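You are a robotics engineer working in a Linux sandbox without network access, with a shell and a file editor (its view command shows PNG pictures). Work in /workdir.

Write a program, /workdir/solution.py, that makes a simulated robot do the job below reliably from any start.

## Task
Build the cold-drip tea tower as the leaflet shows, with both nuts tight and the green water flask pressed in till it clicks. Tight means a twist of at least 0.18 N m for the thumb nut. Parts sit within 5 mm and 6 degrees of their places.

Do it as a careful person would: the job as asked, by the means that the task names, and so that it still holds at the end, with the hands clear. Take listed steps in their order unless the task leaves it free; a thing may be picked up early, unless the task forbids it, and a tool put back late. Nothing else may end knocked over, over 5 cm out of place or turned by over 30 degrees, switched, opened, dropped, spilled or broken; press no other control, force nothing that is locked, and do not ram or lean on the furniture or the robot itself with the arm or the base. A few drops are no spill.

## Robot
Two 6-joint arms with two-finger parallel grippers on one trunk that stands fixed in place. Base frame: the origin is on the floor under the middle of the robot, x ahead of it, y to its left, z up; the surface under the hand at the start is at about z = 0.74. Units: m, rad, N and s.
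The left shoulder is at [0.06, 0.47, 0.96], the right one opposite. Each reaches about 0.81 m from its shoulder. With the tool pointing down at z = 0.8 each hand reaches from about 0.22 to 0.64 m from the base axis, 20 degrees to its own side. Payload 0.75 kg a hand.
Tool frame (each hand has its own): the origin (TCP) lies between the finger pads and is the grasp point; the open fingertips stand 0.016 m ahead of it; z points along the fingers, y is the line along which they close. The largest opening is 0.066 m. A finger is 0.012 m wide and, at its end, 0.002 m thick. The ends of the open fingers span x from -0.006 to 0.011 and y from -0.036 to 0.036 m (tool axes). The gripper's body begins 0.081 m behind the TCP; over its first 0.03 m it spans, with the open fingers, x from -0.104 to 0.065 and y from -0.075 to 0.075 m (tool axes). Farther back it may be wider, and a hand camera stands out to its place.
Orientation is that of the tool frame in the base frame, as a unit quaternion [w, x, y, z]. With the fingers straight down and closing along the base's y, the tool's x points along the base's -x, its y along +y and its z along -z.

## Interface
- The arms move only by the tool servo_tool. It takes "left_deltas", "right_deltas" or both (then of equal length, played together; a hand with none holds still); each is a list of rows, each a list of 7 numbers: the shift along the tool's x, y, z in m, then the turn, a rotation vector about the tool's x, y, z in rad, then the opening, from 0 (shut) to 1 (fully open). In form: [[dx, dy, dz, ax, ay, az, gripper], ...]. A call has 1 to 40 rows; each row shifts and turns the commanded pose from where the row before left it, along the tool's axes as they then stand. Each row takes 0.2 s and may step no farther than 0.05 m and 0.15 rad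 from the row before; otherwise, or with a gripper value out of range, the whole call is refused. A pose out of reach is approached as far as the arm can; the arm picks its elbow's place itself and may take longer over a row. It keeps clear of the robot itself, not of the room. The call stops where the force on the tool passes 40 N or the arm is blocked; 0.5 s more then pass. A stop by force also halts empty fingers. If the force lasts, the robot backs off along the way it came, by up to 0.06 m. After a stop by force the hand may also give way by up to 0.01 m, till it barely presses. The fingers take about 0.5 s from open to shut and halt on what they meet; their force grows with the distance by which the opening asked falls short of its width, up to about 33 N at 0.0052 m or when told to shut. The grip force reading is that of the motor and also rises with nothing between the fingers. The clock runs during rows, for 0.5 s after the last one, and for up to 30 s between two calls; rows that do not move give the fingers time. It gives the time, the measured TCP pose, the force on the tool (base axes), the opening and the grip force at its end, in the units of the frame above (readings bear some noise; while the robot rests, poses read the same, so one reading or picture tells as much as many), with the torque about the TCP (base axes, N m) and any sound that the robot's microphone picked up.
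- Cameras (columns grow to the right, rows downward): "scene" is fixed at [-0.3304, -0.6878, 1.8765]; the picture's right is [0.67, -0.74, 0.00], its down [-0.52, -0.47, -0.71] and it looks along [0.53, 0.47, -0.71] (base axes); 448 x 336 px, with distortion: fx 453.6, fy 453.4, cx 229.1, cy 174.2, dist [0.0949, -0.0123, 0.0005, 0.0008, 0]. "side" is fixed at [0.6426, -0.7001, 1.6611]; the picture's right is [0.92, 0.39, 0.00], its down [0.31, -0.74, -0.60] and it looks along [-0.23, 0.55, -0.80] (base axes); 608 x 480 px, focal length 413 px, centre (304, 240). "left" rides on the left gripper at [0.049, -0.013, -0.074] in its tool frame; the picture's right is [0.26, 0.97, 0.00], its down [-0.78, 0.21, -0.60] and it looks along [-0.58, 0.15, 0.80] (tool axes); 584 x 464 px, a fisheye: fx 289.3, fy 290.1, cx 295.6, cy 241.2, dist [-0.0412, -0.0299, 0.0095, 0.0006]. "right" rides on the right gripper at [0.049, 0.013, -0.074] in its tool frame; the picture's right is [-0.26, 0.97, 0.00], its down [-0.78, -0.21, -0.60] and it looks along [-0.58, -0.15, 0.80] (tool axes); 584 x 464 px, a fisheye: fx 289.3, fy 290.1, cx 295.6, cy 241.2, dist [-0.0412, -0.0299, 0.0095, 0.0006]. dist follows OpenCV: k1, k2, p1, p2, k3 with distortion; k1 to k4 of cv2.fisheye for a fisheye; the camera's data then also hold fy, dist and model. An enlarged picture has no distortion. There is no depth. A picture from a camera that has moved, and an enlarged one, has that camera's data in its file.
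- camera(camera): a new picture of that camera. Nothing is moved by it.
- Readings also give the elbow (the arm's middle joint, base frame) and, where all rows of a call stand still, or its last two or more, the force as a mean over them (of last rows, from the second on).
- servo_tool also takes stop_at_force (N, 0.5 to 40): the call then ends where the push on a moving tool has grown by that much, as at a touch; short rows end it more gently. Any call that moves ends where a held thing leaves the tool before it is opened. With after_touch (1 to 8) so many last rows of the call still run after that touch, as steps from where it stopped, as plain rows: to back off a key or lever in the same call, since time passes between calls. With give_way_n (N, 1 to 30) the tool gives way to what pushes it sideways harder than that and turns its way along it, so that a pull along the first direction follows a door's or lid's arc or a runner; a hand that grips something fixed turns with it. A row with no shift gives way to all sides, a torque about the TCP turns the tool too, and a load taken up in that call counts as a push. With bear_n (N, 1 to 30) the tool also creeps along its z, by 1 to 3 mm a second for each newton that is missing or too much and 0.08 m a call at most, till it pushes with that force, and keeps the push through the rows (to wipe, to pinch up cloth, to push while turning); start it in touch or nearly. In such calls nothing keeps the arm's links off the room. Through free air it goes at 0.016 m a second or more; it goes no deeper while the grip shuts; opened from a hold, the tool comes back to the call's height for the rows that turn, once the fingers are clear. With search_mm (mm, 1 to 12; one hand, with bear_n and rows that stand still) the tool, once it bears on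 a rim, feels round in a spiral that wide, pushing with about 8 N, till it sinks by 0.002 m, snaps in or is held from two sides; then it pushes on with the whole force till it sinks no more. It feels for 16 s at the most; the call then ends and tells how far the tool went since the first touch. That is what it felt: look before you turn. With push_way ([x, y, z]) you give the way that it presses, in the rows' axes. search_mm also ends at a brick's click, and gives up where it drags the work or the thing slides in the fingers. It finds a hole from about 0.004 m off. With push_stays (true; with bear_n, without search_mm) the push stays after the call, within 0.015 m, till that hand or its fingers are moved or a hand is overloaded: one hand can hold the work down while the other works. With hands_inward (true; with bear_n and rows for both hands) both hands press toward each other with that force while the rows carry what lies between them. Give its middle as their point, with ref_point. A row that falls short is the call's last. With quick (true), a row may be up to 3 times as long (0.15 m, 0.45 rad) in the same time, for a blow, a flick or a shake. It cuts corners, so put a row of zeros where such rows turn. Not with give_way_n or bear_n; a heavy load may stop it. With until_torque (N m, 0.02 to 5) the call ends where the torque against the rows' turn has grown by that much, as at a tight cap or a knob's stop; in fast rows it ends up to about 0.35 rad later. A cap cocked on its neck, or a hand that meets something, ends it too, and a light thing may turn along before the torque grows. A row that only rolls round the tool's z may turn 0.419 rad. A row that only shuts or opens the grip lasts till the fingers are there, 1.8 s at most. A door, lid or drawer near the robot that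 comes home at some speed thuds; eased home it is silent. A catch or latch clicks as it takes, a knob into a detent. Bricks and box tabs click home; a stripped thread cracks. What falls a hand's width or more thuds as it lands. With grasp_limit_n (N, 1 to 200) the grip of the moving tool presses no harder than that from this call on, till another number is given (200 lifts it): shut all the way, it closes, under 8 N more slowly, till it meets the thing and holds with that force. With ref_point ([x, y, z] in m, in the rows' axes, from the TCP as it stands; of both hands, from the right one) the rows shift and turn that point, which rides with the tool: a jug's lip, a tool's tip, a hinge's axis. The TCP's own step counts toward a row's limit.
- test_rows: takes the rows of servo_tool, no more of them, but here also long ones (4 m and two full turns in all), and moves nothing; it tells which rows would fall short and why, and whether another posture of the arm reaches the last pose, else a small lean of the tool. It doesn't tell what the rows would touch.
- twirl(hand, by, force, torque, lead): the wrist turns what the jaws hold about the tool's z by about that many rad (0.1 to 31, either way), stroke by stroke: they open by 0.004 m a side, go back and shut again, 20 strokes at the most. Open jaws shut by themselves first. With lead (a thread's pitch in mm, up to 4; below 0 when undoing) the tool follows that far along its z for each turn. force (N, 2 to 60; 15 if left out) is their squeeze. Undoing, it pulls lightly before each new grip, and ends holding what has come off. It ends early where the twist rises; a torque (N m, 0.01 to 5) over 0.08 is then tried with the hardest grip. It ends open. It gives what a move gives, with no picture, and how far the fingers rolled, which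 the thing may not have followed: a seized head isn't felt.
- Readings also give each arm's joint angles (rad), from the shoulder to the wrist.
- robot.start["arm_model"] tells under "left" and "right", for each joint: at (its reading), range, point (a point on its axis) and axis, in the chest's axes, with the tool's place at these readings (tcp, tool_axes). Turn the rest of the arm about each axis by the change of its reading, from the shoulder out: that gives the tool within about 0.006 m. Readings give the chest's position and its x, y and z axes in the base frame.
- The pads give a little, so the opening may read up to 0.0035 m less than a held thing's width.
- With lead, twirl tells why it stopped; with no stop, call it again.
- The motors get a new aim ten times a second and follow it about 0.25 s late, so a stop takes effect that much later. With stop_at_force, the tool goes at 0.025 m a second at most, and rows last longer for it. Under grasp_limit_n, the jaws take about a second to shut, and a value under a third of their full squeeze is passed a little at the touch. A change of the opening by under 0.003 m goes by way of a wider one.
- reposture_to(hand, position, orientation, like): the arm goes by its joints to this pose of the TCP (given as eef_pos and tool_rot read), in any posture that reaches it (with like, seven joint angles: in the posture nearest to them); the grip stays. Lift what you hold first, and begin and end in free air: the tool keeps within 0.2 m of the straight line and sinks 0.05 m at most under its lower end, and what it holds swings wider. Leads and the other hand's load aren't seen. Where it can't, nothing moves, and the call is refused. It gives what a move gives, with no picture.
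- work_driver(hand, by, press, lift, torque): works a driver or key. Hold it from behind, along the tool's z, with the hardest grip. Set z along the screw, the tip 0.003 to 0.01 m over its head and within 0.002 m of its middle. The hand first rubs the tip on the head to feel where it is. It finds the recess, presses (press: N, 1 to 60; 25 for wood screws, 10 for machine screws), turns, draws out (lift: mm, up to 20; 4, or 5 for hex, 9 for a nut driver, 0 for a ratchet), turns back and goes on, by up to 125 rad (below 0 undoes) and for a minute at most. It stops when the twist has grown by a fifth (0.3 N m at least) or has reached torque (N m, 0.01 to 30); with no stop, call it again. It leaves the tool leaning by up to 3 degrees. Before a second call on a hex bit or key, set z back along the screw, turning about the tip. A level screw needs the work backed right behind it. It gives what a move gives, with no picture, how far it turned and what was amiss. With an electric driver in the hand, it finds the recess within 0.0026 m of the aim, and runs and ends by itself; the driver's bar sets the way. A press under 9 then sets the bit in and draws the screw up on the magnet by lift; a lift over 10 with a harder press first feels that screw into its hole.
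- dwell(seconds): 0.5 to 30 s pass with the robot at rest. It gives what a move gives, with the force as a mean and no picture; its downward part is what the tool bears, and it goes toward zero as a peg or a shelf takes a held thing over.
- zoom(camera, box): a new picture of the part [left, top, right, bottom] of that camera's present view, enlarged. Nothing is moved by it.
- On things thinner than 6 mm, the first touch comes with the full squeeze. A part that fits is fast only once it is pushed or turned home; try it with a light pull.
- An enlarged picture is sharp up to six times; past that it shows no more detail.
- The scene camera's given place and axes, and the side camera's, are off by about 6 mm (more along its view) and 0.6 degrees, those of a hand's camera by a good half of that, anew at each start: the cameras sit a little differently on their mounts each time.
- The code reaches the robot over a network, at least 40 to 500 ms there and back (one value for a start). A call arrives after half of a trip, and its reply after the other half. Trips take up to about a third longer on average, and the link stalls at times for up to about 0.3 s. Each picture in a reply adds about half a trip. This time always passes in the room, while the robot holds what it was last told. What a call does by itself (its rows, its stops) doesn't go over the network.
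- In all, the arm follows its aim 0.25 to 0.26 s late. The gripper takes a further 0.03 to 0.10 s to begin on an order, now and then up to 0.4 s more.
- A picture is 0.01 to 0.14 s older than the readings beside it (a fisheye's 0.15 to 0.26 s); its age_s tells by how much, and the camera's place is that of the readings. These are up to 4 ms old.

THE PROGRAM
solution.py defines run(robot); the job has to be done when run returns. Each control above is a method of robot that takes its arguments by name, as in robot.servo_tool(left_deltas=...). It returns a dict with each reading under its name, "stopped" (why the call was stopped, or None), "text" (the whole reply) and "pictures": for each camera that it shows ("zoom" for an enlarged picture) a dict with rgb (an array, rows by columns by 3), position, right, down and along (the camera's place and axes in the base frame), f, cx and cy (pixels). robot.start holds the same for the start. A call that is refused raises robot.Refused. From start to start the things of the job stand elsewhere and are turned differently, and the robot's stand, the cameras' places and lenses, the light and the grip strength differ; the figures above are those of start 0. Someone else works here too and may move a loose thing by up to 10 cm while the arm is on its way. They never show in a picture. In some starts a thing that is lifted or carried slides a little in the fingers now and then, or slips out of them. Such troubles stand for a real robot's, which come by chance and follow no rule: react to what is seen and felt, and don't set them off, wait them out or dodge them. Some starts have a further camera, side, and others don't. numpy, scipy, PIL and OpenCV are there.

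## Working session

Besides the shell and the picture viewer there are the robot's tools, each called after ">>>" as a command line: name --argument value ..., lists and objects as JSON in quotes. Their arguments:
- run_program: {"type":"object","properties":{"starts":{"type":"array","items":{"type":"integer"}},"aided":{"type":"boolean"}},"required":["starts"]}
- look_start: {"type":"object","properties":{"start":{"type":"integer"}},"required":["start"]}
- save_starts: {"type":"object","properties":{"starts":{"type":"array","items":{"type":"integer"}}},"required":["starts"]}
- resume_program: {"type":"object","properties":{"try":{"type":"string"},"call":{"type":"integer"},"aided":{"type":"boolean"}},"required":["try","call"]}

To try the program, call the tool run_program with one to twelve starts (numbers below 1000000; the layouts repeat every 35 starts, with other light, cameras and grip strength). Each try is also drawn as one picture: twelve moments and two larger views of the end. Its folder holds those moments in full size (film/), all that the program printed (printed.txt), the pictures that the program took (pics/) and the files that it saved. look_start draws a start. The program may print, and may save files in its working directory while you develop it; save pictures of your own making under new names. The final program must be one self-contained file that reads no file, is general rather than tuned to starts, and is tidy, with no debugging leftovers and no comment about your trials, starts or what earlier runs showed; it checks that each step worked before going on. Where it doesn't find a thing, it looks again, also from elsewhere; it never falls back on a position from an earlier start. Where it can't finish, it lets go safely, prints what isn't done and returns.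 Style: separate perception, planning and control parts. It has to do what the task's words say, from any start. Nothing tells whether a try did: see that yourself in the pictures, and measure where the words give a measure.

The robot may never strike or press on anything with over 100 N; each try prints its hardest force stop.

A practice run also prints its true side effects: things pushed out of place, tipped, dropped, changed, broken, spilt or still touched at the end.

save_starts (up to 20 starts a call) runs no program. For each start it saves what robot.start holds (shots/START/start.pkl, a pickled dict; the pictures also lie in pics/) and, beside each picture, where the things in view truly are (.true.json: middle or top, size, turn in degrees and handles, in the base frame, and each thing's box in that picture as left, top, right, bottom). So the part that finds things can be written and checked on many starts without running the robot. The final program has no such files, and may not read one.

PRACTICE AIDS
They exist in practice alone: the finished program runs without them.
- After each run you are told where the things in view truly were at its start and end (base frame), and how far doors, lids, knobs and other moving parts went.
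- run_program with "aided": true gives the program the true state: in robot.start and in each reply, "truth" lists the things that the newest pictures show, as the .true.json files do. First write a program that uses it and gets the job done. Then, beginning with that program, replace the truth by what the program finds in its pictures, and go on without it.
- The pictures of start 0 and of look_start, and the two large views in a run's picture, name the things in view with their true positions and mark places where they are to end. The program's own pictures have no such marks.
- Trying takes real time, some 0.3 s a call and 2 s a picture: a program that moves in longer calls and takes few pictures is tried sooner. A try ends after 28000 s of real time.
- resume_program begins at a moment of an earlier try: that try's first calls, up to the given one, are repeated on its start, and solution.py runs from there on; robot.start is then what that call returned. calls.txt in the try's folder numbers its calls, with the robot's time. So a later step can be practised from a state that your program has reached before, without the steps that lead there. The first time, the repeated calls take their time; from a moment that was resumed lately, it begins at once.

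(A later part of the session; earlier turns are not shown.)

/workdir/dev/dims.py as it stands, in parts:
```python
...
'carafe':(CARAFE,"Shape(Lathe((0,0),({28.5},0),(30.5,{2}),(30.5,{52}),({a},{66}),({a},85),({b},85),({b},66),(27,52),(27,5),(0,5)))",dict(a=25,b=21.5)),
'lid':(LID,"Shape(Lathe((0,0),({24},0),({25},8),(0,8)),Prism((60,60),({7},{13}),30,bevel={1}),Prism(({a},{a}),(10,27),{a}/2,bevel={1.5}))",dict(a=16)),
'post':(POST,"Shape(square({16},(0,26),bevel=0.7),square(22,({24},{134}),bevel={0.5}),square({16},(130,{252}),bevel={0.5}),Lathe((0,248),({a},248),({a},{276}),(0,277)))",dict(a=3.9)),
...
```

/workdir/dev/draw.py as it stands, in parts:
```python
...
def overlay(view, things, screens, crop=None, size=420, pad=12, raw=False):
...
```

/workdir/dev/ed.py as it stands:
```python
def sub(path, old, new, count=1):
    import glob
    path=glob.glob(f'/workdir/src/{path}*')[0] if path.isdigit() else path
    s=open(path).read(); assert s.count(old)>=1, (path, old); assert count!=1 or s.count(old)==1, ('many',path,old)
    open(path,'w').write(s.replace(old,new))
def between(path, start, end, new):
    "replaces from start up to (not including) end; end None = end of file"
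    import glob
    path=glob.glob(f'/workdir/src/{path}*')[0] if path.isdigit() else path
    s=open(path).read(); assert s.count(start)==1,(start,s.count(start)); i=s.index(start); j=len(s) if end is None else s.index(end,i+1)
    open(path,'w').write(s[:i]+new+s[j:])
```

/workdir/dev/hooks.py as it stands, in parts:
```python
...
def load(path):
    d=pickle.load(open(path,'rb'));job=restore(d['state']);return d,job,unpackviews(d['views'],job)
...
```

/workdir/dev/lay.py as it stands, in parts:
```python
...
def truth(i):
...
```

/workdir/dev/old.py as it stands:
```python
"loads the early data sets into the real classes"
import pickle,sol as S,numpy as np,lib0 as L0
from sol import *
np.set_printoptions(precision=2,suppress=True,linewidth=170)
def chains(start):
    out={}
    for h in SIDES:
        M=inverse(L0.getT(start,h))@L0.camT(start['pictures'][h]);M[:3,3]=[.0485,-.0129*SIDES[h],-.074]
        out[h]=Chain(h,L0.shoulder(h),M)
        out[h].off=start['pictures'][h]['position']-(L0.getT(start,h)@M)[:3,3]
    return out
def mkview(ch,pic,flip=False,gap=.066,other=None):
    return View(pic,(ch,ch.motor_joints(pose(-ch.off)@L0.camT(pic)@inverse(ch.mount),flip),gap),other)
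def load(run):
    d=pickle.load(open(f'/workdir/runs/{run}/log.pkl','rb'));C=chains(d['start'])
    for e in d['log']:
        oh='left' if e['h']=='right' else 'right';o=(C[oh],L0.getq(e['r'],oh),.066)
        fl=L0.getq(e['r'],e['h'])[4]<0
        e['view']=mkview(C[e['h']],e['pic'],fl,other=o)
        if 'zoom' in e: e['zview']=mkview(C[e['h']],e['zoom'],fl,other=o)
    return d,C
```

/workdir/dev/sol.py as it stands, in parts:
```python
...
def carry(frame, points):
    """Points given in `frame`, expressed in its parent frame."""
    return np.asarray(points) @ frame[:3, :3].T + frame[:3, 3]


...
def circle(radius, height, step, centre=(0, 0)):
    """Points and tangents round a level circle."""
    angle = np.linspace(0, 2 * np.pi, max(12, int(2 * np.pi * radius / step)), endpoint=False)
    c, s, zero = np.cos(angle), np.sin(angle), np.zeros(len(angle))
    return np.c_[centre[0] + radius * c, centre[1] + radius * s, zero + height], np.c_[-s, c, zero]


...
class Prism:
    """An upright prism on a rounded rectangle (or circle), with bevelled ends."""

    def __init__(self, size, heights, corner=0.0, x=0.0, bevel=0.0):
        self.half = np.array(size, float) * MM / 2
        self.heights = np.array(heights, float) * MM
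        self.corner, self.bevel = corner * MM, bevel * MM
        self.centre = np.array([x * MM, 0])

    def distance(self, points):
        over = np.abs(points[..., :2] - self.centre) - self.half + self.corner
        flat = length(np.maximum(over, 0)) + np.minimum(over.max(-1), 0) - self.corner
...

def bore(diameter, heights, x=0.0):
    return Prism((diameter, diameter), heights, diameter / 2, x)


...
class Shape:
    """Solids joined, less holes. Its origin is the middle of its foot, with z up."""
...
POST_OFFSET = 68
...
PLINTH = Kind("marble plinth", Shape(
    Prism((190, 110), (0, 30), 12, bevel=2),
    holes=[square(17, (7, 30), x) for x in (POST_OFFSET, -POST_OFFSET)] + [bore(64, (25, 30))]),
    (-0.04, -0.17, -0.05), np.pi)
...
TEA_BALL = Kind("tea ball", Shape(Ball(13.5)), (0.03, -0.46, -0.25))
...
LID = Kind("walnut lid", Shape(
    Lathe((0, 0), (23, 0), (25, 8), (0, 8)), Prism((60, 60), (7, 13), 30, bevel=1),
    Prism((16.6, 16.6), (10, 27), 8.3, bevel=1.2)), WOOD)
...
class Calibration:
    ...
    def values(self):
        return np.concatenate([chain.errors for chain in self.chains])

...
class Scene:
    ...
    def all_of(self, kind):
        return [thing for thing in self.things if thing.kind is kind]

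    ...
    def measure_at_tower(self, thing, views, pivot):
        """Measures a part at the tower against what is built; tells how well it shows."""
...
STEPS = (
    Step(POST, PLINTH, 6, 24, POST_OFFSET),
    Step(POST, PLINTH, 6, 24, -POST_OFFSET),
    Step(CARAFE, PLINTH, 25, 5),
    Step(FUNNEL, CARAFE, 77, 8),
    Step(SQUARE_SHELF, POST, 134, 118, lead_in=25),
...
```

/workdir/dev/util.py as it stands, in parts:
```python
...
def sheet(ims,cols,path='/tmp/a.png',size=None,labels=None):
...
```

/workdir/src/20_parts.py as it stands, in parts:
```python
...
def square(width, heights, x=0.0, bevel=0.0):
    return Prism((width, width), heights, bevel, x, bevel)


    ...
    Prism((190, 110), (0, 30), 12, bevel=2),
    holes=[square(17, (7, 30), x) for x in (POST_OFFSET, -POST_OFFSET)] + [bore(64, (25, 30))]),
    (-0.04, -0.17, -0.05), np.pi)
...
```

```bash
cd /workdir; cat dev/lay.py | head -20; cat dev/offline.py; cat > /tmp/f.py <<'E'
from hooks import *
import lay
for i in range(20):
    T=lay.truth(i);T=list(T.values()) if isinstance(T,dict) else T
    c=np.array([x['centre'] for x in T if 'leaflet' not in x['name']])*1e3;pl=[x['centre'] for x in T if 'plinth' in x['name']][0]
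    print(i,pl[:2],c.min(0)[:2].astype(int),c.max(0)[:2].astype(int),end=' | ')
E
./p /tmp/f.py
```

```text
import glob,json,pickle,numpy as np,cv2
def truth(i):
    seen={}
    for f in glob.glob(f'/workdir/shots/{i}/pics/*.true.json'):
        for t in json.load(open(f))['things']: seen[(t['name'],tuple(t['centre']))]=t
    T=list(seen.values())
    if not any('plinth' in t['name'] for t in T):
        d=[t for t in T if 'dish' in t['name']][0];T.append(dict(name='marble plinth',centre=list(np.array(d['centre'])+[.17,.075,.009]),yaw=-90,size=[.19,.11,.03]))
    if not any('dish' in t['name'] for t in T):
        d=[t for t in T if 'plinth' in t['name']][0];T.append(dict(name='tiny dish',centre=list(np.array(d['centre'])-[.17,.075,.009]),yaw=-90,size=[.056,.053,.012]))
    return T
if __name__=='__main__':
  S=300
  W=np.full((4*260,5*400,3),255,np.uint8)
  for i in range(20):
    T=truth(i)
    ox,oy=(i%5)*400+200,(i//5)*260+265
    P=lambda x,y:(int(ox-y*S),int(oy-x*S))
    print(i,[(t['name'][:6],t['centre'][:2],t['yaw']) for t in T if t['name'] in('tiny dish','marble plinth','tower post','square-holed shelf','round-holed shelf')])
    sub=W
"plans all steps on the saved layouts"
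from old import *
import lay,time,sys
def scene_of(i):
    C=chains(pickle.load(open('/workdir/shots/0/start.pkl','rb')));sc=Scene(C.values())
    for t in lay.truth(i):
        k=[k for k in STOCK if k.name in t['name']][0];yaw=np.radians(t['yaw']+(90 if k is POST else 0))
        th=Thing(k,pose([*t['centre'][:2],.74],about_z(yaw))@k.rest@pose([0,.006*(k is DRIPPER),0]));sc.things.append(th)
    p=sc.all_of(PLINTH)[0];sc.built={p:p.frame};x,y=p.frame[:2,3]
    sc.furniture[1:]=[Placed(box((0,150),(-210,210),(0,300)),pose([max(.69,x+.16),y+.27,.74],about_y(.48)))]
    return sc,C
def desc(P,s):
    T=s.tool;q=P.chains[s.side].joints(T,s.flipped)
    return f"{s.cost:.1f} t{np.degrees(np.arccos(-T[2,2]))*(1 if T[2,0]<=0 else -1):.0f}{'F' if s.flipped else ''}"
if __name__=='__main__':
  for i in map(int,sys.argv[1:]):
    sc,C=scene_of(i);P=Planner(sc,C);out=[];t0=time.time()
    if sc.missing(): print('missing',[k.name for k in sc.missing()])
    def show(m): return f'[{m.how[0] if m.how!="fit" else ""} {m.thing.kind.name[-4:] if m.how!="fit" else ""} {m.take.side[0]} {desc(P,m.take)}>{desc(P,m.put)}{(m.put.part[:2,3]*100).astype(int) if m.how!="fit" else ""}]'.replace('[  ','[')
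    for t in list(dict.fromkeys(P.hemmed_in())):
        m=P.aside(t);out.append('EARLY'+(show(m) if m else t.kind.name+'FAIL'))
        if m: t.frame=m.put.part
    for st in STEPS:
        if not sc.loose(st.kind): sc.things+=[Thing(st.kind,pose([.4,-.6,.74]))]
        s=st.kind.name.split()[-1][:4]+':';th=sc.loose(st.kind)[0]
        for k in range(5):
            try: m=P.next_move(st)
            except Setback as e: s+='FAIL';break
            s+=show(m);th=m.thing;th.frame=m.put.part
            if m.how=='fit': break
        else: s+='LOOP'
        th.frame=P.seat(st);sc.built[th]=th.frame
        if k or 'FAIL' in s or m.cost>-.3: out.append(s)
        if st.kind is TEA_BALL: th.frame=raised(th.frame,-.049)
        if st.kind is NUT: th.frame=raised(th.frame,-.0075)
    print(i,f'{time.time()-t0:.0f}s',*out,flush=True)
0 [np.float64(0.48), np.float64(-0.05)] [ 277 -450] [748 393] | 1 [np.float64(0.53), np.float64(0.049999999999999996)] [ 299 -417] [666 479] | 2 [np.float64(0.53), np.float64(-0.09999999999999999)] [ 299 -568] [705 337] | 3 [np.float64(0.53), np.float64(-0.09999999999999999)] [ 319 -562] [657 303] | 4 [np.float64(0.58), np.float64(-0.09999999999999999)] [ 363 -453] [724 347] | 5 [np.float64(0.48), np.float64(-0.09999999999999999)] [ 277 -525] [598 357] | 6 [np.float64(0.58), np.float64(-0.15000000000000002)] [ 375 -565] [733 319] | 7 [np.float64(0.53), np.float64(-0.15000000000000002)] [ 295 -605] [649 331] | 8 [np.float64(0.53), np.float64(0.0)] [ 317 -416] [706 407] | 9 [np.float64(0.48), np.float64(0.049999999999999996)] [ 261 -353] [668 542] | 10 [np.float64(0.53), np.float64(0.0)] [ 310 -433] [588 495] | 11 [np.float64(0.48), np.float64(-0.05)] [ 290 -385] [683 396] | 12 [np.float64(0.48), np.float64(-0.05)] [ 287 -446] [666 368] | 13 [np.float64(0.48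), np.float64(-0.05)] [ 273 -455] [645 341] | 14 [np.float64(0.58), np.float64(0.049999999999999996)] [ 352 -385] [758 495] | 15 [np.float64(0.53), np.float64(-0.09999999999999999)] [ 296 -524] [724 300] | 16 [0.48, -0.05] [ 279 -494] [706 396] | 17 [np.float64(0.53), np.float64(0.0)] [ 304 -468] [665 468] | 18 [np.float64(0.48), np.float64(0.0)] [ 272 -385] [679 400] | 19 [np.float64(0.53), np.float64(-0.09999999999999999)] [ 317 -525] [709 334] | 
```

```bash
cd /workdir; cat > /tmp/f.py <<'E'
from hooks import *
import glob
ims=[];lab=[]
for s in (0,3,5,9,14,1):
    p=sorted(glob.glob(f'runs/024_start{s}/m/*tower_ball*'))[-1]
    d,job,views=load(p)
    th=job.scene.all_of(TEA_BALL)[0]
    for v in views[:2]: ims.append(draw.overlay(v,[th],job.scene.things,carry(th.frame,th.solid.skin*2-[0,0,.0135]),300,5,False));lab.append(f'{s} {p.split("/")[-1][:8]}')
util.sheet(ims,6,labels=lab)
E
./p /tmp/f.py
```

```text
(no output)
```

View /tmp/a.png

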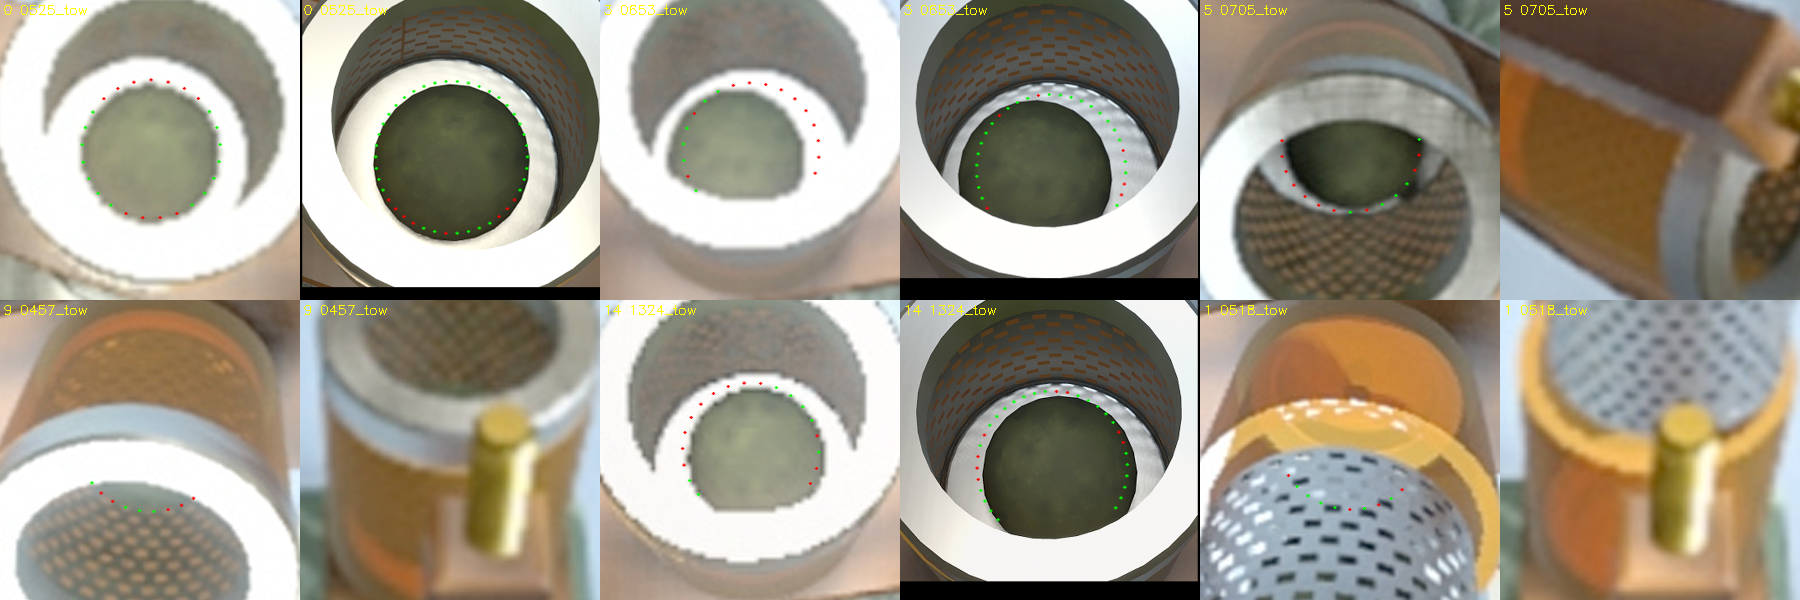

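```bash
cd /workdir; cat > /tmp/e.py <<'E'
from ed import *
# ---- shapes: tapered holes
sub('15','''    """An upright prism on a rounded rectangle (or circle), with bevelled ends."""

    def __init__(self, size, heights, corner=0.0, x=0.0, bevel=0.0):''','''    """An upright prism on a rounded rectangle (or circle), with bevelled ends."""

    def __init__(self, size, heights, corner=0.0, x=0.0, bevel=0.0):''')
sub('15','''def bore(diameter, heights, x=0.0):''','''class Countersink(Prism):
    """The mouth of a hole, which narrows downward at 45 degrees."""

    def distance(self, points):
        flat = (np.abs(points[..., :2] - self.centre) - self.half).max(-1)
        return np.maximum((flat + self.heights[1] - points[..., 2]) / np.sqrt(2), super().distance(points))


def bore(diameter, heights, x=0.0):''')
sub('20','''    holes=[square(17, (7, 30), x) for x in (POST_OFFSET, -POST_OFFSET)] + [bore(64, (25, 30))]),''',
'''    holes=[bore(64, (25, 30))] + [hole for x in (POST_OFFSET, -POST_OFFSET) for hole in (
        square(17, (7, 28), x), square(16.9, (7, 40), x), Countersink((21, 21), (28, 30), x=x))]),''')
sub('dev/dims.py',"'lid':(LID","""'plinth':(PLINTH,"Shape(Prism((190,110),(0,30),{12},bevel={2}),holes=[bore({64},({25},30))]+[h for x in (68,-68) for h in (square({a},(7,{b}),x),square({a}-.1,(7,40),x),Countersink(({c},{c}),({b},30),x=x))])",dict(a=17,b=28,c=21)),
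'lid':(LID""")
E
./p /tmp/e.py; cat > /tmp/f.py <<'E'
from hooks import *
import glob
ims=[];lab=[]
for s in (0,3,5,9,17,1):
    p=sorted(glob.glob(f'runs/024_start{s}/m/*tower_post*'))[0]
    d,job,views=load(p);sc=job.scene
    th=sc.things[d['thing']];sc.measure_at_tower(th,views,*d['args']);pl=sc.all_of(PLINTH)[0]
    seat=job.planner.seat(STEPS[0])
    for raw in (1,0): ims.append(draw.overlay(views[-1],[pl],sc.things,carry(seat,circle(.014,.024,.003)[0]),400,15,raw));lab.append(f'{s}')
util.sheet(ims,4,labels=lab)
E
./p /tmp/f.py
```

```text
(no output)
```

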